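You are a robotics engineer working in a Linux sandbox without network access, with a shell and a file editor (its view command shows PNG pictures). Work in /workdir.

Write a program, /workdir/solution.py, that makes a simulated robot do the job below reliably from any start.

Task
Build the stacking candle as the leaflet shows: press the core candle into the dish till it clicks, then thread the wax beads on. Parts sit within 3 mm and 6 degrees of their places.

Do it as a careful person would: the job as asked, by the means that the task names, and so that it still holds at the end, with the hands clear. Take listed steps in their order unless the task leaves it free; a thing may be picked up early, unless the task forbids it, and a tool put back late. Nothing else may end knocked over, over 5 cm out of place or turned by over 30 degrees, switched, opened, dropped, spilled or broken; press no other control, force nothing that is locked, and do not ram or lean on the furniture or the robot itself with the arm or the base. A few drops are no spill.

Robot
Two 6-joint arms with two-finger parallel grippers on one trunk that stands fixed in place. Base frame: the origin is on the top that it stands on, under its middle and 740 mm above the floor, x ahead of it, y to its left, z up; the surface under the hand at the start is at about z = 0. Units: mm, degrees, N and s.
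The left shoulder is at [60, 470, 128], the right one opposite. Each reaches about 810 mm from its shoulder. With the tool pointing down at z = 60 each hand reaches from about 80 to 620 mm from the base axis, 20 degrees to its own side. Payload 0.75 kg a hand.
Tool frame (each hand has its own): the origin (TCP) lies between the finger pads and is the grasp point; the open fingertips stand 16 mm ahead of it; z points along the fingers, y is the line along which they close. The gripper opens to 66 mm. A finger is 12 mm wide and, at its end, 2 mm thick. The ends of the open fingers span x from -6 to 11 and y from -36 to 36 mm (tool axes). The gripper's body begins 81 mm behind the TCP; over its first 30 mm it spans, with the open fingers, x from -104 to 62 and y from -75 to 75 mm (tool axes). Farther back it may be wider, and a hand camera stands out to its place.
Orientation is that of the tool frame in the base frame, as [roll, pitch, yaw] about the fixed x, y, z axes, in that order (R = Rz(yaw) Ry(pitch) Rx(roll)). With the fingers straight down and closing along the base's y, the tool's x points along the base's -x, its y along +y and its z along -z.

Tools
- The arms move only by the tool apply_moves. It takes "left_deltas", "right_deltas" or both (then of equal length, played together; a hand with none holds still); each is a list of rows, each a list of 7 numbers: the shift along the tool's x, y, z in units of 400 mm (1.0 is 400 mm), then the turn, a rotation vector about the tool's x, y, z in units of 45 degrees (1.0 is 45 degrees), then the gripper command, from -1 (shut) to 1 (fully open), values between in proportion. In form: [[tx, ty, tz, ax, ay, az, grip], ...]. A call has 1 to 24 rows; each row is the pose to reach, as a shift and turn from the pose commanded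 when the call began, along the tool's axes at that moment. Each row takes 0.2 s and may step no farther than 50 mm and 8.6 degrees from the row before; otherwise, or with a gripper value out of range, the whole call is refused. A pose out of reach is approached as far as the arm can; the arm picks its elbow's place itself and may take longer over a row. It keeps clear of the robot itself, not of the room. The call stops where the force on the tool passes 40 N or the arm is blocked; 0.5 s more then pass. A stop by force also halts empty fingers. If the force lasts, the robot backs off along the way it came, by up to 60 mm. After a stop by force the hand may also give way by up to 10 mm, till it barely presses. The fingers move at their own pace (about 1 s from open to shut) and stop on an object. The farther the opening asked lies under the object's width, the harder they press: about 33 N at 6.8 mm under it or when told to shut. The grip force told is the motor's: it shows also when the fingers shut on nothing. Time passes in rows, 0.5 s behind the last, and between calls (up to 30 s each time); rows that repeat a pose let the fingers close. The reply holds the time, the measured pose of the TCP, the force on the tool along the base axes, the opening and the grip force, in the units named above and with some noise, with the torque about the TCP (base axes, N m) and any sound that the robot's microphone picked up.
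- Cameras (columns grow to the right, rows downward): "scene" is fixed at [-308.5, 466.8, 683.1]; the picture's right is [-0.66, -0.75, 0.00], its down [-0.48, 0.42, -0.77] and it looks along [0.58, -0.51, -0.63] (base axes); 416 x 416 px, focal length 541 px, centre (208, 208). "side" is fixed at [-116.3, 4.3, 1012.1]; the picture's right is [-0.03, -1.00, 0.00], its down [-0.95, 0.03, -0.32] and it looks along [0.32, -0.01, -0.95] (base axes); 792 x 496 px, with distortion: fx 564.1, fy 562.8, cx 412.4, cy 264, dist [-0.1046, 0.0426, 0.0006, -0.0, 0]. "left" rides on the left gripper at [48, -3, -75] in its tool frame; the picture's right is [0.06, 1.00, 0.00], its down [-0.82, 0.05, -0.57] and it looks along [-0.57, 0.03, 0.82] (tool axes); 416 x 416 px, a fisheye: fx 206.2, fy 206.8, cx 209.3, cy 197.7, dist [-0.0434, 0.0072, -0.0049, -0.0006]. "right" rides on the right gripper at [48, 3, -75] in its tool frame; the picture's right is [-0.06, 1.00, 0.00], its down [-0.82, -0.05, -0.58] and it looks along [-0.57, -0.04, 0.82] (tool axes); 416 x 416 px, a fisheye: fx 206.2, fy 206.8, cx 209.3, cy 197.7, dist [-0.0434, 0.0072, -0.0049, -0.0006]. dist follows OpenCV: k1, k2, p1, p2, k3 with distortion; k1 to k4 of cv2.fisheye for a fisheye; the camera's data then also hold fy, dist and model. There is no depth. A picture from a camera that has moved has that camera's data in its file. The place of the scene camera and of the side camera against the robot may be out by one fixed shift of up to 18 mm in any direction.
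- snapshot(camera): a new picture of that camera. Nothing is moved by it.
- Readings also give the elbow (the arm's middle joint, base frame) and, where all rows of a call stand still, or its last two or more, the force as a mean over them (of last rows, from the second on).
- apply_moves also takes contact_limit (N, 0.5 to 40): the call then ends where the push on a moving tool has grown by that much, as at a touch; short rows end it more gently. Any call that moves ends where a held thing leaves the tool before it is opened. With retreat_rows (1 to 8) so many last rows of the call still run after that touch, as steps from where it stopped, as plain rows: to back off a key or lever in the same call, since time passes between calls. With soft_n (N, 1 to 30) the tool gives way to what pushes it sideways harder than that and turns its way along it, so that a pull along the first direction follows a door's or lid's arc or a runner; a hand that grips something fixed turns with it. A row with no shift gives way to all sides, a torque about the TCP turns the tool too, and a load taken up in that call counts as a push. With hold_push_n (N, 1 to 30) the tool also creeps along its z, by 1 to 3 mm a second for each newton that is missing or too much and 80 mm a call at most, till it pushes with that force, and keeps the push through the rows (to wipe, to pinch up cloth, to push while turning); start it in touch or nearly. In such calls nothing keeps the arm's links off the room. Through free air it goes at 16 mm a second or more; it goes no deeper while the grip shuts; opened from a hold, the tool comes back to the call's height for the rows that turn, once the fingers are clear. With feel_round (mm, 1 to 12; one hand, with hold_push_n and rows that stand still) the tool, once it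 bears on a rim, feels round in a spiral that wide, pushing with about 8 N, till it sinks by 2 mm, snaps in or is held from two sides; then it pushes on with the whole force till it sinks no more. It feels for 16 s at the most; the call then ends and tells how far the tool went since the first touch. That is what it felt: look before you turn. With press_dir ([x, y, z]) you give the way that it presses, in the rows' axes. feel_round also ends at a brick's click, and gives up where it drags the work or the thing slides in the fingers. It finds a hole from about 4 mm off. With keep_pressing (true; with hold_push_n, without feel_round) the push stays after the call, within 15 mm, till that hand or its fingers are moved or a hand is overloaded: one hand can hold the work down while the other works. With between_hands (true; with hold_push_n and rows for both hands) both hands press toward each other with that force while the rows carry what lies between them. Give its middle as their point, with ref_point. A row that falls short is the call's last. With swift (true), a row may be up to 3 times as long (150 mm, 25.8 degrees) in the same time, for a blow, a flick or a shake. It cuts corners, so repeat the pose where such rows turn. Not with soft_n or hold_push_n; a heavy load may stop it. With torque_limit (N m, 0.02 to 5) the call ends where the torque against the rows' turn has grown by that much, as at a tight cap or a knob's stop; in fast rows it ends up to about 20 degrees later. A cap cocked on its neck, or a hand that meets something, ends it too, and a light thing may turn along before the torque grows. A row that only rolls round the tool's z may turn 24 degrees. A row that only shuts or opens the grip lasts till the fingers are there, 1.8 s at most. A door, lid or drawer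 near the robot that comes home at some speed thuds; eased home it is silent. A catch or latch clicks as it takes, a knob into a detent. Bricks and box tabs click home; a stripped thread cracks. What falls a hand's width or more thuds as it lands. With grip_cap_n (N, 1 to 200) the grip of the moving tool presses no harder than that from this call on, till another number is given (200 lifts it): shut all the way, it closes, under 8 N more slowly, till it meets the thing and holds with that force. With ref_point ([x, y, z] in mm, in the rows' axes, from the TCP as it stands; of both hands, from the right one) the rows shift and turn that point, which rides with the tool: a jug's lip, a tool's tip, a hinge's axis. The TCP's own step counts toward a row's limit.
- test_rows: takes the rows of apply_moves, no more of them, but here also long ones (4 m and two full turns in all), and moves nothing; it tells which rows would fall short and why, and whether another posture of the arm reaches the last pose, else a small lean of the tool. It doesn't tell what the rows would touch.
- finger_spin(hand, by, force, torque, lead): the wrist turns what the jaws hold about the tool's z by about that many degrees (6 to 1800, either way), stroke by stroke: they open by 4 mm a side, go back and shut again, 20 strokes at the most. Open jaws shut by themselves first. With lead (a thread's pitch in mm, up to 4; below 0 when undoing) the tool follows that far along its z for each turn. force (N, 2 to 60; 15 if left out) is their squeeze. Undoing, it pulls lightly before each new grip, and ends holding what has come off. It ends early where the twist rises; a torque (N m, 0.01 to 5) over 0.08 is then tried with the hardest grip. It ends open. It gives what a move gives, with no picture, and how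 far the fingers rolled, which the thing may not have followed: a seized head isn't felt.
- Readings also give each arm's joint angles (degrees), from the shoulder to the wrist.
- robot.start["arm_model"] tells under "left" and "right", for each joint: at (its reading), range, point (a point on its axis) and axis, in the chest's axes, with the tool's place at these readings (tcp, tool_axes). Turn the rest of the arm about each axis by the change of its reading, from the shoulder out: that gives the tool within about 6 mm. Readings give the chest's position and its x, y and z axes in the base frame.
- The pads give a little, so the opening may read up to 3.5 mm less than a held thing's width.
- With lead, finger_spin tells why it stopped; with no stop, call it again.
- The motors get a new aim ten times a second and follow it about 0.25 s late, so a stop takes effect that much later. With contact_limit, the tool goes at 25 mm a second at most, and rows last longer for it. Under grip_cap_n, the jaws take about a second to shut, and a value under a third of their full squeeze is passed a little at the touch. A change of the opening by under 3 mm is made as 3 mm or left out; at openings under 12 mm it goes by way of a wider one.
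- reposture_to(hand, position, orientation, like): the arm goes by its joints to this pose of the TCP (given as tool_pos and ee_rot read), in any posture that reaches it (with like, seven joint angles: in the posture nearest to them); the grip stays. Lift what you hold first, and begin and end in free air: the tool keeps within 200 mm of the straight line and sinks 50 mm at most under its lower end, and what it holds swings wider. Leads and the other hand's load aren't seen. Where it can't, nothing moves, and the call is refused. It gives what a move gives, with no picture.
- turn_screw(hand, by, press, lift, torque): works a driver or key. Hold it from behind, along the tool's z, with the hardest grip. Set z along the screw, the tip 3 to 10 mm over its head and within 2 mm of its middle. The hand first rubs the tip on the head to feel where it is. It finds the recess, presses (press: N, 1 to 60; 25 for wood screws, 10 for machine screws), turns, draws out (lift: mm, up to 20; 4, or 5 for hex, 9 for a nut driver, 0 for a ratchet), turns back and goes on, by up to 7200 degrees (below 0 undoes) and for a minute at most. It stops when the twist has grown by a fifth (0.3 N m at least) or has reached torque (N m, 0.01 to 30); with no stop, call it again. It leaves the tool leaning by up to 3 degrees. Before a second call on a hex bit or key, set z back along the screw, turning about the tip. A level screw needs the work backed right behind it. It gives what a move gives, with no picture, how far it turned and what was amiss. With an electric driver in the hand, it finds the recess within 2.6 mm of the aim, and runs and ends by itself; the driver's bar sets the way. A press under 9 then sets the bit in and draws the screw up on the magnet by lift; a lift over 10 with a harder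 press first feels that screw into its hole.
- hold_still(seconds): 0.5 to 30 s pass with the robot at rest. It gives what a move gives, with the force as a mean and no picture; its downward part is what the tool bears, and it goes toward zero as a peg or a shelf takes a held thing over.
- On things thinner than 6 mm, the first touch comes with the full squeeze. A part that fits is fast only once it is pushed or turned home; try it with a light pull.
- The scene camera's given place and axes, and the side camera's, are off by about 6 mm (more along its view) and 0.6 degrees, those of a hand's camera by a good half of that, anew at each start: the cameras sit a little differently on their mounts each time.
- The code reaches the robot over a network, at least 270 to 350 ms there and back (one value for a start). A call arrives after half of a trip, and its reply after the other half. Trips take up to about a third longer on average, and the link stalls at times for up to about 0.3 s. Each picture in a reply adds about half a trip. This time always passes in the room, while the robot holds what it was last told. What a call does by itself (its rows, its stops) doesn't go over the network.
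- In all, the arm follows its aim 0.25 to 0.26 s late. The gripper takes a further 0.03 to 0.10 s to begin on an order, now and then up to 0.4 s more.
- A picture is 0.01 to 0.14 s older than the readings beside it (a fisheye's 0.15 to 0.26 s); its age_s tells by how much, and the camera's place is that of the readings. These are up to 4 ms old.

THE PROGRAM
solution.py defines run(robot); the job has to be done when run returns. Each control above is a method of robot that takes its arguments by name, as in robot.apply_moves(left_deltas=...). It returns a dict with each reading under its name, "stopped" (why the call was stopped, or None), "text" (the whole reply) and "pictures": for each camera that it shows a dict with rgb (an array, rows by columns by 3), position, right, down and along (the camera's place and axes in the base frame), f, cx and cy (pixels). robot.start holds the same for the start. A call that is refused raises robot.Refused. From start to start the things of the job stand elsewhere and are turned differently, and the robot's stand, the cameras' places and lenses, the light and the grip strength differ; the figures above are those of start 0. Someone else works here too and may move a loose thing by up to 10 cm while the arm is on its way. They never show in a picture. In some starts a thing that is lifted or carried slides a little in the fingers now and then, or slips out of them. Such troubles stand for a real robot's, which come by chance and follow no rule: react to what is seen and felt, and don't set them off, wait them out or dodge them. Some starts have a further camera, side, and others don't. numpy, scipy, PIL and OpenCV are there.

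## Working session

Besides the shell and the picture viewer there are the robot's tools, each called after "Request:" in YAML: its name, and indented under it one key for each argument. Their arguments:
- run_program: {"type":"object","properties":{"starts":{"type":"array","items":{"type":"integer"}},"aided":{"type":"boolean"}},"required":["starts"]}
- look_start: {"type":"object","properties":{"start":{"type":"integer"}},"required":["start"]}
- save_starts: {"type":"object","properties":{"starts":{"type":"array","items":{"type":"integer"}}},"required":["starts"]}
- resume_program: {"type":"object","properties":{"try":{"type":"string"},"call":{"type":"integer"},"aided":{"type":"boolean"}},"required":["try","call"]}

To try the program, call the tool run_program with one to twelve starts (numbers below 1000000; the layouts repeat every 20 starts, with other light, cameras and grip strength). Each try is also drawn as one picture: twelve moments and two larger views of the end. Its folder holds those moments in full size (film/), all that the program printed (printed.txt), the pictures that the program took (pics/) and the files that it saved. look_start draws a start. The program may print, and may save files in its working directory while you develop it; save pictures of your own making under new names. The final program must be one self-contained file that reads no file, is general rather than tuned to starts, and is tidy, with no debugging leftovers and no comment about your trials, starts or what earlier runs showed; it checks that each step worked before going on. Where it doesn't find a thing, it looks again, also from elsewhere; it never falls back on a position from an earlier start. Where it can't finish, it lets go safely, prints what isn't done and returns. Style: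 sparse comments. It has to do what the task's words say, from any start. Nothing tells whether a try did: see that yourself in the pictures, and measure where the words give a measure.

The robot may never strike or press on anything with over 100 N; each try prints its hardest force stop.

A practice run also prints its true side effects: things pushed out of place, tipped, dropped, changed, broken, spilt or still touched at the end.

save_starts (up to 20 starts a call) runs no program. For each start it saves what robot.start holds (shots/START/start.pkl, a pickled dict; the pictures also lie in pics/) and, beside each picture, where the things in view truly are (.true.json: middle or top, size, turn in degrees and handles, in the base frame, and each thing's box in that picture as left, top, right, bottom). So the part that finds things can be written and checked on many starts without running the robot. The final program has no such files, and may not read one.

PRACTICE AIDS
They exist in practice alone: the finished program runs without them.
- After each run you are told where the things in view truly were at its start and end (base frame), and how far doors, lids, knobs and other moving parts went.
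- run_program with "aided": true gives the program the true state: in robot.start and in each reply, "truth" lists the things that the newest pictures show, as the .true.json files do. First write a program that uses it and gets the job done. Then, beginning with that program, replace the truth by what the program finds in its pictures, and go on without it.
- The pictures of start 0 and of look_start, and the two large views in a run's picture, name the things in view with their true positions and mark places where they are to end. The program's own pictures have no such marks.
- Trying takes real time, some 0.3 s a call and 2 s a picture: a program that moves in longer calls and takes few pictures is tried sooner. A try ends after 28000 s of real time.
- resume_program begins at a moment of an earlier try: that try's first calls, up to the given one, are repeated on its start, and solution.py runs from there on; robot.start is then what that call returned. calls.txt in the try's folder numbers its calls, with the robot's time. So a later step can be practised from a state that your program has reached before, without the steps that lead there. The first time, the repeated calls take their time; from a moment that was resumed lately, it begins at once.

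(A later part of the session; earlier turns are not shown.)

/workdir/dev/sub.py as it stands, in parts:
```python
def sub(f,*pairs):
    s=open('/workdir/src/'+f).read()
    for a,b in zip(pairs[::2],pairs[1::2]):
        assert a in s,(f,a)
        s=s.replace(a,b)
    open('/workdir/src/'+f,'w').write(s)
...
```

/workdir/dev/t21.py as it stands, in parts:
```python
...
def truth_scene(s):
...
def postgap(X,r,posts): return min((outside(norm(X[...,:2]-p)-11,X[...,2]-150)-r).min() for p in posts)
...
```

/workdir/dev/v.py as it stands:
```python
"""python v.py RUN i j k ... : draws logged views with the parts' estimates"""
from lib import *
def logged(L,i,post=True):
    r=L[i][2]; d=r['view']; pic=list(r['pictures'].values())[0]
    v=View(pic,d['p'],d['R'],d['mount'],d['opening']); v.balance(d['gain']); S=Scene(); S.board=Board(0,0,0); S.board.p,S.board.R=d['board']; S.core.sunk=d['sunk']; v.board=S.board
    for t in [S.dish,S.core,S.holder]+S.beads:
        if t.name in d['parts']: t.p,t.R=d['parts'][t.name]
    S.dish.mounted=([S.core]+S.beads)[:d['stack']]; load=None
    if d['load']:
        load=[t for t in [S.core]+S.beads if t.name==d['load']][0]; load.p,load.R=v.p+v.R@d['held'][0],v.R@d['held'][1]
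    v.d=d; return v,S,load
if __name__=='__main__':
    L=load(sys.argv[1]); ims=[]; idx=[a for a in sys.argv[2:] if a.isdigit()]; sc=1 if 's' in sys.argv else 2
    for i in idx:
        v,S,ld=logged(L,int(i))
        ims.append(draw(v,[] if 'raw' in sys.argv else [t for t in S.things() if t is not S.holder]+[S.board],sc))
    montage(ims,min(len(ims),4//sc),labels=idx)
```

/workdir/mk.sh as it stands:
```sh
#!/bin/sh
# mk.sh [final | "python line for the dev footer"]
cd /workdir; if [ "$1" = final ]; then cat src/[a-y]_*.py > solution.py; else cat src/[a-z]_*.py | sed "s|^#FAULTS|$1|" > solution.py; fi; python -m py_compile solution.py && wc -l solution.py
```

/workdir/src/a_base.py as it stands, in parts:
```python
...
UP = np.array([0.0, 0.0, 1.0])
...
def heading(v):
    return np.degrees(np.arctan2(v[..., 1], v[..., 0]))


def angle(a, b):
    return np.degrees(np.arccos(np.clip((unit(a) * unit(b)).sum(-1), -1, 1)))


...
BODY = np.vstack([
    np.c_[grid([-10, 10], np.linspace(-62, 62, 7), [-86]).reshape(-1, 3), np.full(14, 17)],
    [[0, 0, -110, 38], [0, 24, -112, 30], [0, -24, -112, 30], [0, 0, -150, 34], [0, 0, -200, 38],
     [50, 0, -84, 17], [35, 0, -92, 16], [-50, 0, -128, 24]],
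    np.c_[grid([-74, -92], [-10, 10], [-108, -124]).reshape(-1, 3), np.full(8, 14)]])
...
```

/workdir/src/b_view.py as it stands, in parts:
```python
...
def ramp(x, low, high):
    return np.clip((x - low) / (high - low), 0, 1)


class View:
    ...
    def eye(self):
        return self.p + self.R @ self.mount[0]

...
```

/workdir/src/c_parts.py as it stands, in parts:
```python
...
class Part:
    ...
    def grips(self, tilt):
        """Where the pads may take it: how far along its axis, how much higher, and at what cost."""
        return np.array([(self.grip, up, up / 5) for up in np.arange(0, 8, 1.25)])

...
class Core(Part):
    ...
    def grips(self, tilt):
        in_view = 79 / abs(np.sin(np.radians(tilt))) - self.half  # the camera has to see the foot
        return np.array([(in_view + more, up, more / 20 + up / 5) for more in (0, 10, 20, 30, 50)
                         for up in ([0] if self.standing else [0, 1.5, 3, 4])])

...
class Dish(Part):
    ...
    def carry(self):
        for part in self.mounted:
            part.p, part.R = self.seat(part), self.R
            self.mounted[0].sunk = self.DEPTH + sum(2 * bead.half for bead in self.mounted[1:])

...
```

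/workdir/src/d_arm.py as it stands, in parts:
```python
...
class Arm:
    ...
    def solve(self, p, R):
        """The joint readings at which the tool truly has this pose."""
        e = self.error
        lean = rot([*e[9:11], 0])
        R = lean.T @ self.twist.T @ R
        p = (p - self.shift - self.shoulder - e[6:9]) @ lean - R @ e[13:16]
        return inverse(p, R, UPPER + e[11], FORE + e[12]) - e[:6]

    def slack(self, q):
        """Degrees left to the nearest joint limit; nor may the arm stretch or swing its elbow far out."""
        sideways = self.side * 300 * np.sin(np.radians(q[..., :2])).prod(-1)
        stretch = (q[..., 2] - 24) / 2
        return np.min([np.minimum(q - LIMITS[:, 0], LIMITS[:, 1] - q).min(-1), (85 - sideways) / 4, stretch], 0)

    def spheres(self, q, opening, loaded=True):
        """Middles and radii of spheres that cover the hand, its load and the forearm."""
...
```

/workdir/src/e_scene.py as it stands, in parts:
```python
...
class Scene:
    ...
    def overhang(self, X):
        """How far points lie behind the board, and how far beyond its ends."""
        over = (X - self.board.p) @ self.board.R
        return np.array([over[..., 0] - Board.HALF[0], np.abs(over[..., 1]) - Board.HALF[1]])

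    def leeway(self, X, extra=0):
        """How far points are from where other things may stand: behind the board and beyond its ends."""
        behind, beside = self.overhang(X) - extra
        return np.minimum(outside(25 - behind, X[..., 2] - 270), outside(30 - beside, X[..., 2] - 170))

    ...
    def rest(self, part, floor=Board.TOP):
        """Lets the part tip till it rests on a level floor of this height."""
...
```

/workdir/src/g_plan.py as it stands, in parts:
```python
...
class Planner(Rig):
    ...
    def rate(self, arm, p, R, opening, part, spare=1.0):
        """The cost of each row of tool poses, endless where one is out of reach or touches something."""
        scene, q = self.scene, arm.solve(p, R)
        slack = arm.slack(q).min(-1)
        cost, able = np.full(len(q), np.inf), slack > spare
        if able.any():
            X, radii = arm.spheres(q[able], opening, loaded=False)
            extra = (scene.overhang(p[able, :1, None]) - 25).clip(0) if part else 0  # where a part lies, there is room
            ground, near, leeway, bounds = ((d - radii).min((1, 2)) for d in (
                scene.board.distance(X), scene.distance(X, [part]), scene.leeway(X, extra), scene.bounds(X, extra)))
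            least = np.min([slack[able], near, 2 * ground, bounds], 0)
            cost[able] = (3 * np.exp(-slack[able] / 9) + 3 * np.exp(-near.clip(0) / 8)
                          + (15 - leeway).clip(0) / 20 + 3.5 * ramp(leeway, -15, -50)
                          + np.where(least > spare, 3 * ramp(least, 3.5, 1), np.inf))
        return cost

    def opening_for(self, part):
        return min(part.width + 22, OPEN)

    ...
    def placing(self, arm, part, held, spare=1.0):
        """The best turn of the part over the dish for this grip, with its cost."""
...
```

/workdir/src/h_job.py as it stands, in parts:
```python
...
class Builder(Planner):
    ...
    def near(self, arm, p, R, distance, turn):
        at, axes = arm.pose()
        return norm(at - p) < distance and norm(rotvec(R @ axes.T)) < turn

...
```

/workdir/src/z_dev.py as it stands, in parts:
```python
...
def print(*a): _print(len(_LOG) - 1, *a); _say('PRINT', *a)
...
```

```bash
cd /workdir/src; cat h_job.py; cat z_dev.py
```

```text
# ---------------------------------------------------------------- the job

class Builder(Planner):
    # Places to look from, for the left arm: x, y, z, azimuth and tilt of the tool.
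    STATIONS = [(310, 290, 315, -35, 0), (200, 150, 310, 0, 0), (190, 240, 310, -90, 0),
                (400, 210, 295, -90, 0), (330, 330, 310, 10, 0)]
    MORE_STATIONS = [(250, 60, 300, -120, 5), (300, 130, 300, 0, 0), (380, 60, 290, -60, 20), (250, 330, 300, 80, 0)]
    TRIES = 12

    def visit(self, arm, p, R):
        arm.grip = arm.grip if arm.load else OPEN
        self.travel(arm, p, R)
        return self.look(arm)

    def tour(self, arm, stations):
        for x, y, z, azimuth, tilt in stations:
            view = self.visit(arm, np.array([x, y * arm.side, z], float), aim(azimuth * arm.side, tilt))
            if view:
                yield view

    def look_at(self, point, views=()):
        """A view of this point from close by, and from another side than these views."""
        return self.visit(*self.plan_pose(point, [-55, 0, 115], [0, 15, 30], [0], OPEN, unlike=[v.R for v in views]))

    def survey(self):
        scene, views = self.scene, []
        for arm in self.arms:
            self.rise(arm)
        for arm in self.arms:
            seen = list(self.tour(arm, self.STATIONS))
            if len(arm.sightings) < 4:
                seen += self.tour(arm, self.MORE_STATIONS)
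            if len(arm.sightings) < 2:
                raise Defeat(f'the {arm.name} hand does not see the work board')
            if not views:
                arm.recentre([scene.board, *seen])
            views += seen[1:]
        scene.mast = np.mean([arm.error[6:8] for arm in self.arms], 0)
        for part in [part for part in (scene.dish, scene.core, *scene.beads) if not scene.seek(part, views)]:
            self.search(part)
        scene.place_holder()

    def roam(self):
        """Views from the stations and then from all over the table."""
        for stations in (self.STATIONS, self.MORE_STATIONS):
            for arm in sorted(self.arms, key=lambda arm: arm.parked):
                yield from self.tour(arm, stations)
        for y, x in grid(range(-400, 401, 160), (80, 250, 420)).reshape(-1, 2):
            with suppress(Trouble):
                yield self.look_at(np.array([x, y, 175]))

    def search(self, part):
        """Looks for a lost part from place after place. One that lies askew is then looked at from all sides."""
        part.tumbled, views = part is not self.scene.dish, []
        part.searches += 1
        for view in self.roam():
            views.append(view)
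            enough = len(views) >= min(3 * part.searches, 12)
            if enough and self.scene.seek(part, views, least=0.6 if len(views) < 10 else 0.42):
                break
        else:
            raise Defeat(f'the {part.name} is nowhere to be seen')
        if part.tumbled and part.R[2, 2] < 0.999:
            views = []
            for _ in range(3):
                views.append(self.look_at(part.p, views))
            self.scene.seek(part, views, around=part.p)
        part.lost = False

    def pose_for(self, p, R, held):
        """The tool pose that goes with this pose of the part."""
        R = R @ held[1].T
        return p - R @ held[0], R

    def near(self, arm, p, R, distance, turn):
        at, axes = arm.pose()
        return norm(at - p) < distance and norm(rotvec(R @ axes.T)) < turn

    def withdraw(self, arm):
        """Draws the hand back along its fingers, as far as the arm can."""
        p, R = arm.pose()
        way = p - np.linspace(0, self.BACK, 11)[:, None] * R[:, 2]
        slack = arm.slack(arm.solve(way, R))
        self.reach(arm, way[np.logical_and.accumulate(slack > min(-2, slack[0] - 0.1))][-1], R)

    def let_go(self, arm, part):
        arm.load = None
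        self.set_grip(arm, self.opening_for(part))
        self.withdraw(arm)

    # Picking up

    def come_over(self, part):
        """Brings the open fingers round the part, looking on the way whether it still lies there."""
        seen_by, looks = None, 0
        for _ in range(10):
            arm, held = self.plan(part, 0.7 + looks ** 2)
            p, R = self.pose_for(part.p, part.R, held)
            p = p - self.BACK * R[:, 2]
            if seen_by is arm and arm.synced and self.near(arm, p, R, 25, 20):
                if self.close_in(arm, part, held):
                    return arm
                self.withdraw(arm)
                looks = 0
            else:
                arm.grip = self.opening_for(part)
                self.travel(arm, p, R)
                looks += 1
            seen_by = arm
            if not self.scene.update(part, self.look(arm)):
                seen_by, looks = None, 0
                self.search(part)
        raise Trouble(f'the fingers do not get round the {part.name}')

    def close_in(self, arm, part, held):
        planned, axis, R = part.p, part.R[:, 2], part.R @ held[1].T
        self.tried.append(R)
        for back in (self.BACK, 22, 0, 0, 0):
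            if part.sides or part is self.scene.core:
                R = part.R @ held[1].T
            p = part.p - R @ held[0]
            if back != 22 and self.near(arm, p - back * R[:, 2], R, 10 if back else 2.5, 4):
                continue
            if not (arm.synced and np.isfinite(self.taking(arm, part, p[None], R[None], spare=0))):
                return False
            self.reach(arm, p - back * R[:, 2], R, settle=0 if back else 1)
            seen = self.scene.examine(part, [self.look(arm)], 6) > 0.25
            if not seen or norm(part.p - planned) > 12 or angle(part.R[:, 2], axis) > 20:
                return False
        return self.near(arm, part.p - R @ held[0], R, 5, 8)

    def fetch(self, part):
        arm = self.come_over(part)
        p, R = arm.pose()
        self.set_grip(arm, 0)
        if abs(arm.opening + 1 - part.width) > 4.5:
            self.let_go(arm, part)
            raise Trouble(f'the grip on the {part.name} is not right')
        arm.origin = part.p, part.R
        if part is self.scene.core and part.standing:
            self.scene.place_holder()
        part.p = part.p - R[:, 1] * ((part.p - p) @ R[:, 1])
        arm.take(part, p, R)
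        p, R = arm.pose()
        self.reach(arm, p + 28 * UP, R, pace=8)
        self.reach(arm, p + self.LIFT * UP, R)
        return arm

    def put_back(self, arm):
        part = arm.load
        for _ in range(2):
            self.watch(arm)
            p, R = self.pose_for(*arm.origin, arm.held)
            self.travel(arm, p + self.LIFT * UP, R)
        self.reach(arm, p + 25 * UP, R, settle=2)
        self.reach(arm, p + UP, R, pace=6, free=False)
        part.p, part.R = arm.origin
        self.let_go(arm, part)

    # Putting in place

    def watch(self, arm):
        """Looks at how the part sits in the hand. Returns the view and the part's match."""
        view, part = self.look(arm), arm.load
        part.p, part.R = view.p + view.R @ arm.held[0], view.R @ arm.held[1]
        share = self.scene.examine_held(part, view)
        if share > 0.22:
            if part.flutes:
                part.find_flutes(view)
            arm.take(part, view.p, view.R)
        return view, share

    def bring_over(self, arm):
        """Carries the load to above its place and gives the turn that it is to have there."""
        part, scene = arm.load, self.scene
        self.watch(arm)
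        for _ in range(4):
            cost, Q = self.placing(arm, part, arm.held, spare=0)
            if not np.isfinite(cost):
                raise Trouble(f'the {part.name} cannot be put in its place as it is held')
            planned = scene.dish.p
            self.travel(arm, *self.pose_for(np.r_[planned[:2], self.heights(part)[0]], Q, arm.held))
            view, _ = self.watch(arm)
            if not scene.examine_dish(view, part) and not scene.seek(scene.dish, [view]):
                self.search(scene.dish)
            elif norm(scene.dish.p - planned) < 15:
                return Q
        raise Trouble('the dish does not stay in its place')

    def lower(self, arm, Q, z, **options):
        """Moves the load's middle to this height on the candle's axis. Returns how far it stays above that."""
        p, R = self.pose_for(np.r_[self.scene.dish.p[:2], z], Q, arm.held)
        self.reach(arm, p, R, **options)
        return arm.pose()[0][2] - p[2]

    def centre(self, arm, Q, z, within, rounds):
        """Moves and looks till the load's lower end is on the candle's axis."""
        part = arm.load
        for _ in range(rounds):
            self.lower(arm, Q, z, settle=2)
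            view, share = self.watch(arm)
            sure = self.scene.examine_dish(view, part) and share > 0.15
            miss = norm((part.placed(-part.half * UP) - self.scene.dish.p)[:2])
            if sure and miss < within and angle(part.R[:, 2], UP) < 2.5:
                return True
        return sure and miss < 2 * within

    def insert(self, arm):
        """Sets the core into the socket and presses it as far as the grip allows."""
        scene, core = self.scene, self.scene.core
        core.sunk, self.clicked = 0, False
        Q = self.bring_over(arm)
        mouth = scene.dish.p[2] + core.half
        for _ in range(4):
            self.centre(arm, Q, mouth + 14, 3, 2)
            if not self.centre(arm, Q, mouth + 7, 1, 5):
                continue
            if all(self.lower(arm, Q, mouth - depth, pace=5, free=False) < 6.5 for depth in (2, 8, 11, 15)):
                return self.press(arm, 28)
            view, _ = self.watch(arm)  # the foot stands on the socket's rim, which tells how far off it is
            core.ground(view.eye, scene.dish.p[2])
            arm.take(core, view.p, view.R)
            p, R = arm.pose()
            self.reach(arm, p + 10 * UP, R)
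        raise Trouble('the core does not go into the socket')

    def press(self, arm, most):
        """Presses straight down till it clicks, the force is reached or the fingers slide, and eases off."""
        (p, R), (start, axes) = arm.command, arm.pose()
        for _ in range(28):
            off, turned = arm.pose()[0] - start, rotvec(arm.pose()[1] @ axes.T)
            if self.clicked or arm.force[2] > most or off[2] < -7:
                break
            p, R = p - 0.7 * off * [1, 1, 0] - 3 * UP, rot(-0.7 * turned) @ R
            self.play(arm, [arm.joints(p, R)] * 3)
        self.play(arm, np.linspace(arm.joints(*arm.command), arm.q + arm.lag.mean(1), 6))

    def push_home(self):
        """Presses the core on its shoulder, with the fingers shut round the wick."""
        scene, core = self.scene, self.scene.core
        arm, p, R = self.plan_pose(core.placed(core.SHOULDER * UP), self.END, range(8, 33, 4), (-20, 35), 24, core)
        arm.grip = 24
        self.travel(arm, p + 35 * UP, R)
        try:
            for above in (15, 1, 1, 1):
                if not scene.examine_dish(self.look(arm), lean=1):
                    raise Trouble('the core does not stand where it was')
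                p = core.placed((core.SHOULDER + above) * UP) - R @ self.END
                if not self.near(arm, p, R, 1.5, 3):
                    self.reach(arm, p, R, settle=1)
            self.set_grip(arm, 0)
            self.press(arm, 32)
        finally:
            self.set_grip(arm, 24)
            self.reach(arm, arm.pose()[0] + 35 * UP, R)
        if not self.clicked:
            raise Trouble('the core has not clicked')
        scene.examine_dish(self.look(arm))

    def sinks(self, arm, Q, z):
        """Lowers the bead and tells whether it went freely; the soft arm may trail a little without a touch."""
        above = self.lower(arm, Q, z, pace=8, free=False)
        return above < 7 or (above < 11 and arm.force[2] < 6)

    def thread(self, arm):
        """Leads the bead over the wick and down the core."""
        bead = arm.load
        Q = self.bring_over(arm)
        top, low = self.heights(bead)
        for _ in range(3):
            if self.centre(arm, Q, top - 8, 1.5, 4):
                steps = np.linspace(top - 8, low, int((top - low) / 18) + 2)[1:]
                if all(self.sinks(arm, Q, z) or z < top - 2 * bead.half - 55 for z in steps):
                    return
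        raise Trouble(f'the {bead.name} does not go onto the core')

    # Checking, and getting over mishaps

    def empty(self, arm):
        """Lets go of what is on the candle or has slipped away, and puts anything else back."""
        part, scene = arm.load, self.scene
        p, R = arm.pose()
        off = p + R @ arm.held[0] - scene.dish.p
        on_candle = norm(off[:2]) < 12 and off[2] + scene.dish.p[2] < self.heights(part)[0] - 32
        if arm.holds(part) and not on_candle:
            return self.put_back(arm)
        part.p, part.R, part.lost = scene.dish.seat(part), np.eye(3), True
        self.let_go(arm, part)

    def is_mounted(self, part):
        """Looks whether the part is in its place, from here and then from elsewhere."""
        scene, dish = self.scene, self.scene.dish
        arm, earlier = min(self.arms, key=lambda arm: arm.parked), []
        for _ in range(3):
            if earlier or norm((arm.pose()[0] - dish.p)[:2]) > 110:
                point = np.r_[dish.p[:2], max(dish.seat(part)[2], 110)]
                view = self.visit(*self.plan_pose(point, 100 * UP, [36, 40], [0], OPEN, unlike=earlier))
            else:
                view = self.look(arm)
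            earlier.append(view.R)
            if (scene.examine_dish(view) or scene.seek(dish, [view], around=dish.p)) and scene.examine_seat(part, view):
                dish.mounted.append(part)
                dish.carry()
                return True
        return False

    def mount(self, part):
        """Gets one part into its place; after a mishap it takes stock and tries again."""
        mounted, self.tried = self.scene.dish.mounted, []
        for _ in range(self.TRIES):
            try:
                for arm in self.arms:
                    if arm.load:
                        self.empty(arm)
                if part.lost and not self.is_mounted(part):
                    self.search(part)
                if part in mounted:
                    return self.clicked or self.push_home()
                arm = self.fetch(part)
                if self.aside:
                    arm.origin, part.tumbled = self.aside, True
                else:
                    (self.insert if part is self.scene.core else self.thread)(arm)
            except MISHAPS as mishap:
                print(f'Mishap: {mishap}.')
                part.tumbled = True
                if part in mounted:
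                    mounted.remove(part)
        raise Defeat(f'the {part.name} could not be put in its place')

    def finish(self):
        """Leaves the hands empty and clear, and says what is not done."""
        for arm in self.arms:
            with suppress(*MISHAPS):
                if arm.load:
                    self.empty(arm)
            with suppress(*MISHAPS):
                if arm.load:
                    self.let_go(arm, arm.load)
                if arm.sightings and not arm.parked:
                    self.park(arm)
        done = self.scene.dish.mounted if self.clicked else []
        missing = [part.name for part in (self.scene.core, *self.scene.beads) if part not in done]
        print(f'Not in place: {", ".join(missing)}.' if missing else 'The stacking candle is built.')


def run(robot):
    builder = Builder(robot)
    try:
        builder.survey()
        for part in (builder.scene.core, *builder.scene.beads):
            builder.mount(part)
    except (Defeat, *MISHAPS) as reason:
        print(f'Giving up: {reason}.')
    builder.finish()


# ---- dev footer
import pickle as _pk, time as _tm, traceback as _tb
np.set_printoptions(precision=1, suppress=True, linewidth=220)
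_LOG, _OUT, _T = [], [], {}
def _say(*a): _OUT.append(f'{len(_LOG)-1:4d} ' + ' '.join(f'{x:.2f}' if isinstance(x, float) else str(x) for x in a))
def _key(n): return 'dish' if n == 'candle dish' else n.split()[0]
class _Robot:
    def __init__(s, r):
        s.r, s.start, s.Refused = r, r.start, r.Refused; s.note('start', None, r.start)
    def note(s, n, k, r):
        _LOG.append((n, k, r))
        for t in r.get('truth', []):
            k = _key(t['name']); o = _T.get(k); _T[k] = t
            if o and k not in ('grooved', 'stacking', 'candle', 'flower', 'lantern') and t['centre'][2] < 60 and abs(o['centre'][2] - t['centre'][2]) < 14 and norm(np.subtract(o['centre'], t['centre'])) > 4: _say('MOVED', k, o['centre'], t['centre'], t['tilt'])
        if r.get('stopped'): _say('STOP', r['stopped'])
        if r.get('heard'): _say('HEARD', r['heard'])
        if n != 'start' and 'out of reach' in r.get('text', ''): _say('OUT OF REACH')
    def __getattr__(s, n):
        def f(**k):
            r = getattr(s.r, n)(**k); s.note(n, k, r); return r
        return f
_G = [None]
def _true(part):
    t = _T.get(_key(part.name))
    if not t or _G[0] is None or part.p is None: return ''
    b0, b1 = _G[0]; M = b1.R @ b0.R.T
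    p = b1.p + M @ (part.p - (15 * UP if part.name == 'dish' else 0) - b0.p)
    return f"err {p - t['centre']} tilt {angle(part.R[:, 2], UP):.0f}/{t['tilt']} true {np.array(t['centre'])}"
def _wrap(cls, name, after, before=None):
    f = getattr(cls, name)
    def g(s, *a, **k):
        if before: before(s, *a)
        r = f(s, *a, **k)
        if after: after(s, r, *a)
        return r
    setattr(cls, name, g)
def _look(s, v, arm):
    if _G[0] is None and 'dish' in _T and s.scene.board:
        _G[0] = s.scene.board, Board(*_T['dish']['centre'][:2], _T['dish']['yaw'] + 90)
    if v is None: return _say('look none')
    n = len(arm.sightings); ok = n > getattr(arm, '_n', 0); arm._n = n
    v._i = len(_LOG) - 1; _LOG[-1][2]['view'] = dict(p=v.p, R=v.R, mount=v.mount, opening=arm.opening, gain=np.median(arm.gains[-9:], 0) if arm.gains else np.ones(3), ok=ok, board=(s.scene.board.p, s.scene.board.R),
        parts={t.name: (t.p, t.R) for t in s.scene.things()}, held=arm.held, load=arm.load and arm.load.name, sunk=s.scene.core.sunk, stack=len(s.scene.dish.mounted))
    _say('look', arm.name[0], 'ok' if ok else 'NOLOC', v.p, f'az {heading(v.R[:,2]):.0f} t {angle(v.R[:,2],-UP):.0f} shift', arm.shift)
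_wrap(Rig, 'look', _look)
_F, _E = [None], []
_fit = fit
def fit(*a, **k):
    _F[0] = r = _fit(*a, **k); return r
_wrap(Scene, 'seek', lambda s, r, part, *a: (r or len(a[0]) > 1) and _say('  seek', part.name[:6], r, [round(float(e), 2) for e in _E][:12], part.p, _true(part)), lambda *a: _E.clear())
_wrap(Scene, 'examine_seat', lambda s, r, part, v: _say('  seat', part.name[:6], r, *_F[0][:2], np.array(_T.get(_key(part.name), {}).get('centre', []))))
_print = print
def print(*a): _print(len(_LOG) - 1, *a); _say('PRINT', *a)
_wrap(Scene, 'update', lambda s, r, part, *a: _say('  update', part.name[:6], r, _true(part)))
_ex = Scene.examine
def _examine(s, part, views, reach=10, **k):
    r = _ex(s, part, views, reach, **k); _E.append(r)
    if reach == 6: _say('  examine', part.name[:6], r, _true(part))
    return r
Scene.examine = _examine
_wrap(Scene, 'examine_held', lambda s, r, part, v: _say('  held', part.name[:6], r, v.R.T @ (part.p - v.p), f'lean {angle(part.R[:,2], UP):.1f}', _true(part)))
_wrap(Scene, 'examine_dish', lambda s, r, v, load=None: _say('  dish', r, *_F[0][:2], s.dish.p, _true(s.dish), *(['miss', (load.placed(-load.half * UP) - s.dish.p)] if load else [])))
_wrap(Planner, 'plan', lambda s, r, part, *a: _say('plan', part.name[:6], r[0].name, r[1][0], f'tilt {angle(r[1][1][:,2],-UP):.0f}'))
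_wrap(Rig, 'route', lambda s, r, arm, goal: _say('route', arm.name[0], len(r), goal))
_wrap(Rig, 'reach', lambda s, r, arm, p, R: _say('  reach', p, 'off', arm.pose()[0] - p, f'{norm(rotvec(R @ arm.pose()[1].T)):.1f} F', arm.force))
_wrap(Rig, 'set_grip', lambda s, r, arm, o: _say('  grip', o, arm.opening))
def _play(s, r, arm, c):
    if getattr(s, '_pr', 0): _say('    press', arm.pose()[0], 'F', arm.force, arm.opening, f'{angle(arm.pose()[1][:,2], -UP):.1f}')
_wrap(Rig, 'play', _play)
_wrap(Builder, 'press', lambda s, *a: setattr(s, '_pr', 0), lambda s, *a: setattr(s, '_pr', 1))
_wrap(Planner, 'detour', lambda s, r, part: _say('DETOUR', part.name[:6], s.aside[0], s.aside[1][:, 2]))
_FAULTS = {}
_ONLY = None
#FAULTS
_bring, _mount = Builder.bring_over, Builder.mount
def _bring_over(s, arm):
    part = arm.load; f = _FAULTS.get(_key(part.name))
    if f:
        r, z = f.pop(0); d = s.scene.dish.p
        if r == 'shift':
            d = d + 80 * circle(8)[int(z)]; s.scene.dish.p = d; s.scene.dish.carry(); return _bring(s, arm)
        s.watch(arm); c, Q = s.placing(arm, part, arm.held, spare=0)
        at = d + unit((part.p - d) * [1, 1, 0]) * r; at[2] = z
        p, R = s.pose_for(at, Q, arm.held)
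        if arm.slack(arm.solve(p, R)) > 0:
            s.travel(arm, p, R); _say('DROP', part.name[:6], at); l, arm.load = arm.load, None
            s.set_grip(arm, part.width + 14); arm.load = l; s.set_grip(arm, 0)
    return _bring(s, arm)
Builder.bring_over = _bring_over
_press = Builder.press
def _press2(s, arm, most):
    if _FAULTS.pop('nopress', 0): return
    _press(s, arm, most)
    if _FAULTS.get('noclick'): _FAULTS['noclick'] -= 1; s.clicked = False
    elif 'noclick' in _FAULTS: s.clicked = True
Builder.press = _press2
_fetch = Builder.fetch
def _fetch2(s, part):
    o = _FAULTS.pop('off' + _key(part.name), None)
    if o: part.p = part.p + [*o, 0]
    return _fetch(s, part)
Builder.fetch = _fetch2
Builder.mount = lambda s, part: _mount(s, part) if _ONLY is None or _key(part.name) in _ONLY else None
_run = run
def run(robot):
    t0 = _tm.process_time()
    try: _run(_Robot(robot))
    except Exception: _say(_tb.format_exc()); print(_tb.format_exc()[-400:])
    finally:
        for n, k, r in _LOG[1:]:
            r.pop('text', None) if not r.get('stopped') else None
        open('trace.txt', 'w').write('\n'.join(_OUT) + '\n'); _pk.dump(_LOG, open('log.pkl', 'wb')); print('calls', len(_LOG), 'cpu', round(_tm.process_time() - t0))
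```

```bash
cd /workdir/dev; cat t44.py; cat t43.py
```

```text
"""beads moved by up to 10 cm: is there a plan, and how near does it come to the true obstacles"""
from t21 import *
seed=int(sys.argv[1]); rng=np.random.default_rng(seed); G=[]
def leaflet(s):
    for k in (s,s+20):
        for f in glob.glob(f'/workdir/shots/{k}/pics/*.true.json'):
            for t in json.load(open(f))['things']:
                if t['name']=='stacking candle leaflet': return np.array(t['centre'],float)*[1,1,0],spin(2,t['yaw']+90)
    return np.array([580.,0,0]),np.eye(3)
def leafgap(X,r,c,R,half=210):
    Y=(X-c)@R; front=((Y[...,0]+96)*-1+0.35*Y[...,2])/1.06
    return (outside(front,np.abs(Y[...,1])-half,Y[...,2]-265)-r).min()
for s in range(20):
    P,posts=truth_scene(s); S=P.scene; S.dish.mounted=[S.core]; S.dish.carry(); c,Rl=leaflet(s); px,py=posts[0]
    c2=np.array([c[0]+10,py-135-210+20,0])
    def nb(X,r): return (outside(np.abs(X[...,0]-(px-90))-140,X[...,1]-(py+38),X[...,2]-11)-r).min()
    for b in S.beads:
        p0,R0=b.p,b.R
        for rep in range(30):
            b.p=p0+circle(360)[rng.integers(360)]*rng.uniform(55,100); b.R=spin(2,rng.uniform(0,360)); be=S.board.beyond(b.p)
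            if -3<be<b.radius or be<0 and rep<20: continue
            S.rest(b,11*(be<0)); X=b.placed(b.corners)
            if min(S.distance(X,[b]).min(),leafgap(X,0,c,Rl),leafgap(X,0,c2,np.eye(3)),nb(X,0),*[norm(X[:,:2]-a.shoulder[:2]).min()-105 for a in P.arms],X[:,0].min()+120)>3: break
        else: b.p,b.R=p0,R0; continue
        for a in P.arms: a.q=a.solve(np.array([330.0, 400.0 * a.side, 320.0]), aim(-25 * a.side, 10))
        try:
            arm,held=P.plan(b); R=b.R@held[1].T; p=b.p-R@held[0]; q=arm.solve(np.array([p,p-75*R[:,2],p+60*UP]),R); X,rr=arm.spheres(q,P.opening_for(b))
            try: way=np.vstack([arm.q,P.route(arm,q[1])]); W=np.vstack([np.linspace(u,v,20) for u,v in zip(way,way[1:])]); XW,_=arm.spheres(W,P.opening_for(b)); X=np.concatenate([X,XW]); ok=1
            except Trouble: ok=0
            base=min((outside(norm(X[...,:-4,:2]-a.shoulder[:2])-85,X[...,:-4,2]-140)-rr[:-4]).min() for a in P.arms)
            G.append((s,S.beads.index(b),*b.p[:2],bool(P.aside),ok,postgap(X,rr,posts),leafgap(X,rr,c,Rl),leafgap(X,rr,c2,np.eye(3)),nb(X,rr),base,angle(R[:,2],-UP)))
        except Trouble: G.append((s,S.beads.index(b),*b.p[:2],9,0,-99,0,0,0,0,0))
        b.p=None
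G=np.array(G); print(len(G),'aside',(G[:,4]==1).sum()); print('layout bead x y aside route post leaf leaf2 nbboard base tilt')
m=G[:,6:11].min(1); print(G[(m<10)|(G[:,4]>0)|(G[:,5]==0)].round().astype(int))
"""overhead charts of the bare table"""
from v import *
TABLE=tint(-64, 14, 0.12, 0.24)
ims=[]
for run in sys.argv[1:]:
    L=load(run); V=[logged(L,i) for i,(n,k,r) in enumerate(L) if 'view' in r and i<32]; S=V[-1][1]; V=[v[0] for v in V][1:]
    S.cells=grid(range(-60,720,4),range(-640,640,4),[0])[:,:,0]
    P=Part('t',TABLE,[(-1,1),(1,1)]); w=S.votes(P,V,0)
    tot=0;ws=1e-3
    for v in V:
        rgb,c=v.sample(v.project(S.cells)); s=c*ramp(angle(S.cells-v.eye,-UP),80,40); tot=tot+rgb*s[...,None]; ws=ws+s[...,None]
    a=(tot/ws).astype('u1'); b=np.dstack([w*255]*3).astype('u1'); b[np.abs(S.bounds(S.cells))<2.1]=(255,0,0); a[np.abs(S.bounds(S.cells))<2.1]=(255,0,0)
    ims+=[a[::-1,::-1],b[::-1,::-1]]
montage(ims,4,scale=1.25)
```

```bash
cd /workdir/dev; cat t21.py; cat sub.py; nproc; cd ..; ./mk.sh final; cp solution.py /tmp/sol_try.py; cp bak/solution_v6.py solution.py; cat dev/v.py | head -30
```

```text
from lib import *
import json
class Fake:
    def __init__(s,st): s.start=st
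def truth_scene(s):
    T={}; posts=[]
    for f in glob.glob(f'/workdir/shots/{s}/pics/*.true.json'):
        for t in json.load(open(f))['things']:
            T[key(t['name'])]=t
            if 'post' in t['name']: posts.append(t['centre'])
    P=Planner(Fake(pickle.load(open(f'/workdir/shots/{s}/start.pkl','rb')))); S=P.scene
    S.board=Board(*T['dish']['centre'][:2],T['dish']['yaw']+90)
    for part in [S.dish,S.core]+S.beads:
        t=T[key(part.name)]; part.p=np.array(t['centre'],float); part.R=spin(2,t['yaw']+(30 if part.sides==6 else 0))
        if t['tilt']%180<4: S.rest(part,11*(S.board.beyond(part.p)<3))
        else: part.R=rot(np.cross(UP,unit(S.board.beyond(part.p+np.eye(3))-S.board.beyond(part.p-np.eye(3))))*min(t['tilt'],180-t['tilt']))@part.R
    S.holder.p=S.core.p*[1,1,0]+22*UP
    py=posts[0][1]; px=max(p[0] for p in posts); px=408 if px in(408,348,288,228) else 458
    for a in P.arms: a.q=a.solve(np.array([330.0, 400.0 * a.side, 320.0]), aim(-25 * a.side, 10))
    return P,np.array([[px-60*k,py] for k in range(4)])
def postgap(X,r,posts): return min((outside(norm(X[...,:2]-p)-11,X[...,2]-150)-r).min() for p in posts)
if __name__=='__main__':
  for s in range(20):
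    P,posts=truth_scene(s); S=P.scene; o=f'{s:2d}'; t0=time.time()
    for part in [S.core]+S.beads:
        try: arm,held=P.plan(part)
        except Trouble as e: o+=f' {part.name[:3]}:NONE'; part.p=None; continue
        R=part.R@held[1].T; p=part.p-R@held[0]; q=arm.solve(np.array([p,p-75*R[:,2],p+60*UP]),R); X,r=arm.spheres(q,60)
        c,Q=P.placing(arm,part,held); R2=Q@held[1].T; g=postgap(X,r,posts)
        o+=' ASIDE'*bool(P.aside)+f' {part.name[:2]}:{arm.name[0]}{angle(held[1][:,2],-UP):.0f},{c:.1f}'+(f' P{g:.0f}' if g<30 else '')
        if part is S.core: pass
        S.dish.mounted.append(part); S.dish.carry()
    print(o,round(time.time()-t0,1))
def sub(f,*pairs):
    s=open('/workdir/src/'+f).read()
    for a,b in zip(pairs[::2],pairs[1::2]):
        assert a in s,(f,a)
        s=s.replace(a,b)
    open('/workdir/src/'+f,'w').write(s)
def cut(f,a,b,new):
    s=open('/workdir/src/'+f).read(); i=s.index(a); j=s.index(b,i) if b else len(s)
    open('/workdir/src/'+f,'w').write(s[:i]+new+s[j:])
2
1657 solution.py
"""python v.py RUN i j k ... : draws logged views with the parts' estimates"""
from lib import *
def logged(L,i,post=True):
    r=L[i][2]; d=r['view']; pic=list(r['pictures'].values())[0]
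    v=View(pic,d['p'],d['R'],d['mount'],d['opening']); v.balance(d['gain']); S=Scene(); S.board=Board(0,0,0); S.board.p,S.board.R=d['board']; S.core.sunk=d['sunk']; v.board=S.board
    for t in [S.dish,S.core,S.holder]+S.beads:
        if t.name in d['parts']: t.p,t.R=d['parts'][t.name]
    S.dish.mounted=([S.core]+S.beads)[:d['stack']]; load=None
    if d['load']:
        load=[t for t in [S.core]+S.beads if t.name==d['load']][0]; load.p,load.R=v.p+v.R@d['held'][0],v.R@d['held'][1]
    v.d=d; return v,S,load
if __name__=='__main__':
    L=load(sys.argv[1]); ims=[]; idx=[a for a in sys.argv[2:] if a.isdigit()]; sc=1 if 's' in sys.argv else 2
    for i in idx:
        v,S,ld=logged(L,int(i))
        ims.append(draw(v,[] if 'raw' in sys.argv else [t for t in S.things() if t is not S.holder]+[S.board],sc))
    montage(ims,min(len(ims),4//sc),labels=idx)
```

```bash
cd /workdir/dev; cat lib.py | head -30; cp -r ../src /workdir/bak/src_v7a; python - <<'E'
from sub import *
sub('g_plan.py','''            cost[able] = (3 * np.exp(-slack[able] / 9) + 3 * np.exp(-near.clip(0) / 8)
                          + (15 - leeway).clip(0) / 20 + 3.5 * ramp(leeway, -15, -50)
''','''            intrusion = (radii - scene.leeway(X)).clip(0)[..., -len(BODY) - 4:].mean((1, 2))
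            cost[able] = (3 * np.exp(-slack[able] / 9) + 3 * np.exp(-near.clip(0) / 8) + intrusion / 15
                          + (15 - leeway).clip(0) / 20 + 3.5 * ramp(leeway, -15, -50)
''')
E
(time python t44.py 1) > /tmp/a1 2>&1 & (python t44.py 2 >/tmp/a2 2>&1); wait; cat /tmp/a1 /tmp/a2
```

```text
import glob,pickle,sys,time,__main__
for f in sorted(glob.glob('/workdir/src/[a-y]_*.py')): exec(compile(open(f).read(),f,'exec'))
from util import montage,load
np.set_printoptions(precision=2,suppress=True,linewidth=200)
def rpose(r,h): return np.array(r[h+'_tool_pos'],float), Rotation.from_euler('xyz',r[h+'_ee_rot'],degrees=True).as_matrix()
def mount_of(r,h,pic):
    p,R=rpose(r,h); return R.T@(pic['position']-p), R.T@Rotation.from_matrix(np.array([pic['right'],pic['down'],pic['along']]).T).as_matrix()
def draw(view,things,scale=2,im=None,col=(255,0,255)):
    im=cv2.resize(view.rgb.clip(0,255).astype('u1'),None,fx=scale,fy=scale,interpolation=cv2.INTER_CUBIC) if im is None else im
    for t in things:
        for X,n,l in t.outlines(view):
            for u in view.project(X): cv2.circle(im,tuple(((u+.5)*scale-.5).round().astype(int).tolist()),1,col,-1)
    return im
def key(n): return 'dish' if n=='candle dish' else n.split()[0]
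def localised(run):
    """views of a logged run, in the true frame"""
    L=pickle.load(open(run+'/log.pkl','rb')); st=L[0][2]; arms={h:Arm(h,st) for h in('left','right')}; out=[]; truth={}; board=None
    for i,(n,k,r) in enumerate(L):
        if 'clock' in r: last=r
        for t in r.get('truth',[]): truth[key(t['name'])]=t
        if n!='snapshot' or k['camera'] not in arms: continue
        if board is None: T=truth['dish']; board=Board(*T['centre'][:2],T['yaw']+90)
        h=k['camera']; pic=r['pictures'][h]; a=arms[h]; a.read(last); v=a.view(pic,a.opening)
        if not a.sightings:
            b=Board.seek(v)
            if b is None: continue
            a.gains.append(b.gain(v)); v=a.view(pic,a.opening); M=board.R@b.R.T; v.p,v.R=board.p+M@(v.p-b.p),M@v.R
            fit([v],board,[12,12,8,4,4,4],(30,20,14,10),mover=v)
        v.ok=a.locate(v,board); g=board.gain(v) if v.ok else None
        if g is not None: a.gains.append(g)
140 aside 0
layout bead x y aside route post leaf leaf2 nbboard base tilt
[[   2    0  564 -338    0    1   29  -16  142   12  245   45]
 [   2    1  530  208    0    1  436   -6  597  451  245   40]
 [   5    6  492 -394    0    1  -27   46   91    1  220   45]
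 [   6    4  214 -272    0    1   32  248  244    4   63   55]
 [  11    1  509  363    0    1  517    0  647  535  243   40]
 [  16    0  483 -332    0    1   31   10  152    1  238   45]
 [  17    2  508 -177    0    1  109    5  268  130  245   45]
 [  18    4  493 -413    0    1  -11   25   87    0  241   40]]

real	0m49.133s
user	0m47.687s
sys	0m0.512s
140 aside 0
layout bead x y aside route post leaf leaf2 nbboard base tilt
[[   1    0  477 -330    0    1   19   73  150    0  223   40]
 [   2    0  551 -353    0    1    0   13  125    7  245   45]
 [   7    0  426 -322    0    1   29   75  175    2  184   45]
 [  15    6  465   25    0    1  357    5  500  339  225   40]
 [  18    4  483 -251    0    1   60   -5  210   63  212   45]
 [  18    5  461   76    0    1  346    9  496  340  245   40]
 [  18    6  463   -5    0    1  312    9  454  296  245   40]]
```

```bash
cd /workdir/dev; cat > t45.py <<'E'
from t21 import *
for s,k,x,y in ((5,6,492,-394),(18,4,493,-413),(2,0,551,-353),(2,0,564,-338),(5,6,517,-309)):
    P,posts=truth_scene(s); S=P.scene; S.dish.mounted=[S.core]; S.dish.carry(); b=S.beads[k]; b.p=np.array([x,y,20.]); b.R=np.eye(3); S.rest(b,0)
    print(s,b.name,posts[0],S.board.p,heading(S.board.R[:,0]),S.overhang(b.p))
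    for cost,arm,held,axes in P.grips(b,(0,20,28,34,40,45,55,65)):
        R=axes@held[1].T; p=b.p-R@held[0]; q=arm.solve(np.array([p,p-75*R[:,2],p+60*UP]),R); X,rr=arm.spheres(q,P.opening_for(b))
        print('  ',arm.name,f'cost {cost:.1f} place {P.placing(arm,b,held)[0]:.1f} tilt {angle(R[:,2],-UP):.0f} az {heading(R[:,2]):.0f} post {postgap(X,rr,posts):.0f}')
        if axes is not b.R: break
E
python t45.py; grep -h MOVED /workdir/runs/02[0-9]*/trace.txt | awk '{$1="";print}' | sort -u | head -40
```

```text
5 blue cone bead [ 408. -395.] [276. -50.  11.] -3.0000000000000004 [93.71 57.22]
   right cost 12.1 place inf tilt 0 az 90 post 14
   right cost 11.7 place inf tilt 20 az -45 post -11
   right cost 10.0 place 1.5 tilt 28 az -45 post -23
   right cost 7.9 place 0.5 tilt 34 az -45 post -29
   right cost 6.7 place 0.3 tilt 40 az -45 post -23
   right cost 6.4 place 0.3 tilt 45 az -45 post -29
   right cost 6.3 place 0.3 tilt 55 az -45 post -19
18 purple square bead [ 408. -395.] [298. -51.  11.] 4.0 [29.27 99.72]
   right cost 12.9 place inf tilt 0 az 90 post -5
   right cost 10.8 place inf tilt 20 az 0 post -11
   right cost 11.9 place 1.5 tilt 28 az 0 post -24
2 pink fluted bead [ 458. -395.] [355. -31.  11.] 0.0 [56. 47.]
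   right cost 10.6 place inf tilt 0 az 90 post 9
   right cost 9.8 place inf tilt 20 az -45 post 3
   right cost 8.1 place 1.6 tilt 28 az -45 post 3
   right cost 6.3 place 0.6 tilt 34 az -45 post 3
   right cost 5.3 place 0.3 tilt 40 az -45 post 6
   right cost 5.1 place 0.2 tilt 45 az -45 post 9
   right cost 6.2 place 0.3 tilt 55 az -45 post 17
2 pink fluted bead [ 458. -395.] [355. -31.  11.] 0.0 [69. 32.]
   right cost 11.2 place inf tilt 0 az 90 post 26
   right cost 10.3 place inf tilt 20 az -45 post 22
   right cost 8.5 place 1.6 tilt 28 az -45 post 22
   right cost 6.7 place 0.6 tilt 34 az -45 post 23
   right cost 5.7 place 0.3 tilt 40 az -45 post 25
   right cost 5.5 place 0.2 tilt 45 az -45 post 27
   right cost 6.4 place 0.2 tilt 55 az -30 post 10
5 blue cone bead [ 408. -395.] [276. -50.  11.] -3.0000000000000004 [114.22 -28.97]
   right cost 12.6 place inf tilt 0 az 90 post 46
   right cost 12.4 place inf tilt 20 az -15 post 25
   right cost 10.7 place 1.5 tilt 28 az -15 post 19
   right cost 8.1 place 0.5 tilt 34 az -15 post 19
   right cost 5.4 place 0.3 tilt 40 az -15 post 21
   right cost 4.8 place 0.3 tilt 45 az -15 post 19
   right cost 5.3 place 0.3 tilt 55 az -15 post 18
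 MOVED blue [394.0, 83.0, 25.0] [392.0, 82.0, 38.0] 1
 MOVED blue [409.0, -61.0, 25.0] [352.0, -69.0, 25.0] 0
 MOVED core [334.0, 144.0, 17.0] [316.0, 145.0, 17.0] 90
 MOVED core [344.0, 148.0, 19.0] [341.0, 153.0, 17.0] 90
 MOVED green [15.0, -187.0, 18.0] [-33.0, -147.0, 18.0] 180
 MOVED green [20.0, 98.0, 24.0] [-24.0, 128.0, 18.0] 0
 MOVED green [284.0, 2.0, 50.0] [281.0, 4.0, 47.0] 135
 MOVED green [292.0, 0.0, 53.0] [284.0, 2.0, 50.0] 130
 MOVED orange [195.0, 215.0, 23.0] [196.0, 216.0, 19.0] 0
 MOVED orange [195.0, 216.0, 46.0] [195.0, 212.0, 48.0] 8
 MOVED orange [213.0, 237.0, 15.0] [212.0, 235.0, 25.0] 23
 MOVED orange [213.0, 237.0, 15.0] [213.0, 235.0, 27.0] 24
 MOVED orange [249.0, 131.0, 23.0] [247.0, 131.0, 19.0] 0
 MOVED orange [279.0, 306.0, 8.0] [371.0, 342.0, 8.0] 0
 MOVED pink [247.0, -115.0, 23.0] [307.0, -136.0, 23.0] 0
 MOVED pink [307.0, -136.0, 23.0] [320.0, -141.0, 23.0] 0
 MOVED pink [346.0, -179.0, 23.0] [281.0, -161.0, 23.0] 0
 MOVED pink [482.0, -313.0, 21.0] [532.0, -335.0, 12.0] 0
 MOVED purple [206.0, -237.0, 13.0] [204.0, -236.0, 26.0] 1
 MOVED purple [241.0, -143.0, 32.0] [237.0, -144.0, 24.0] 0
 MOVED white [259.0, 309.0, 8.0] [333.0, 283.0, 8.0] 0
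 MOVED yellow [136.0, -199.0, 10.0] [115.0, -124.0, 10.0] 0
 MOVED yellow [256.0, 272.0, 21.0] [211.0, 232.0, 21.0] 0
 MOVED yellow [324.0, 147.0, 21.0] [324.0, 144.0, 34.0] 1
```

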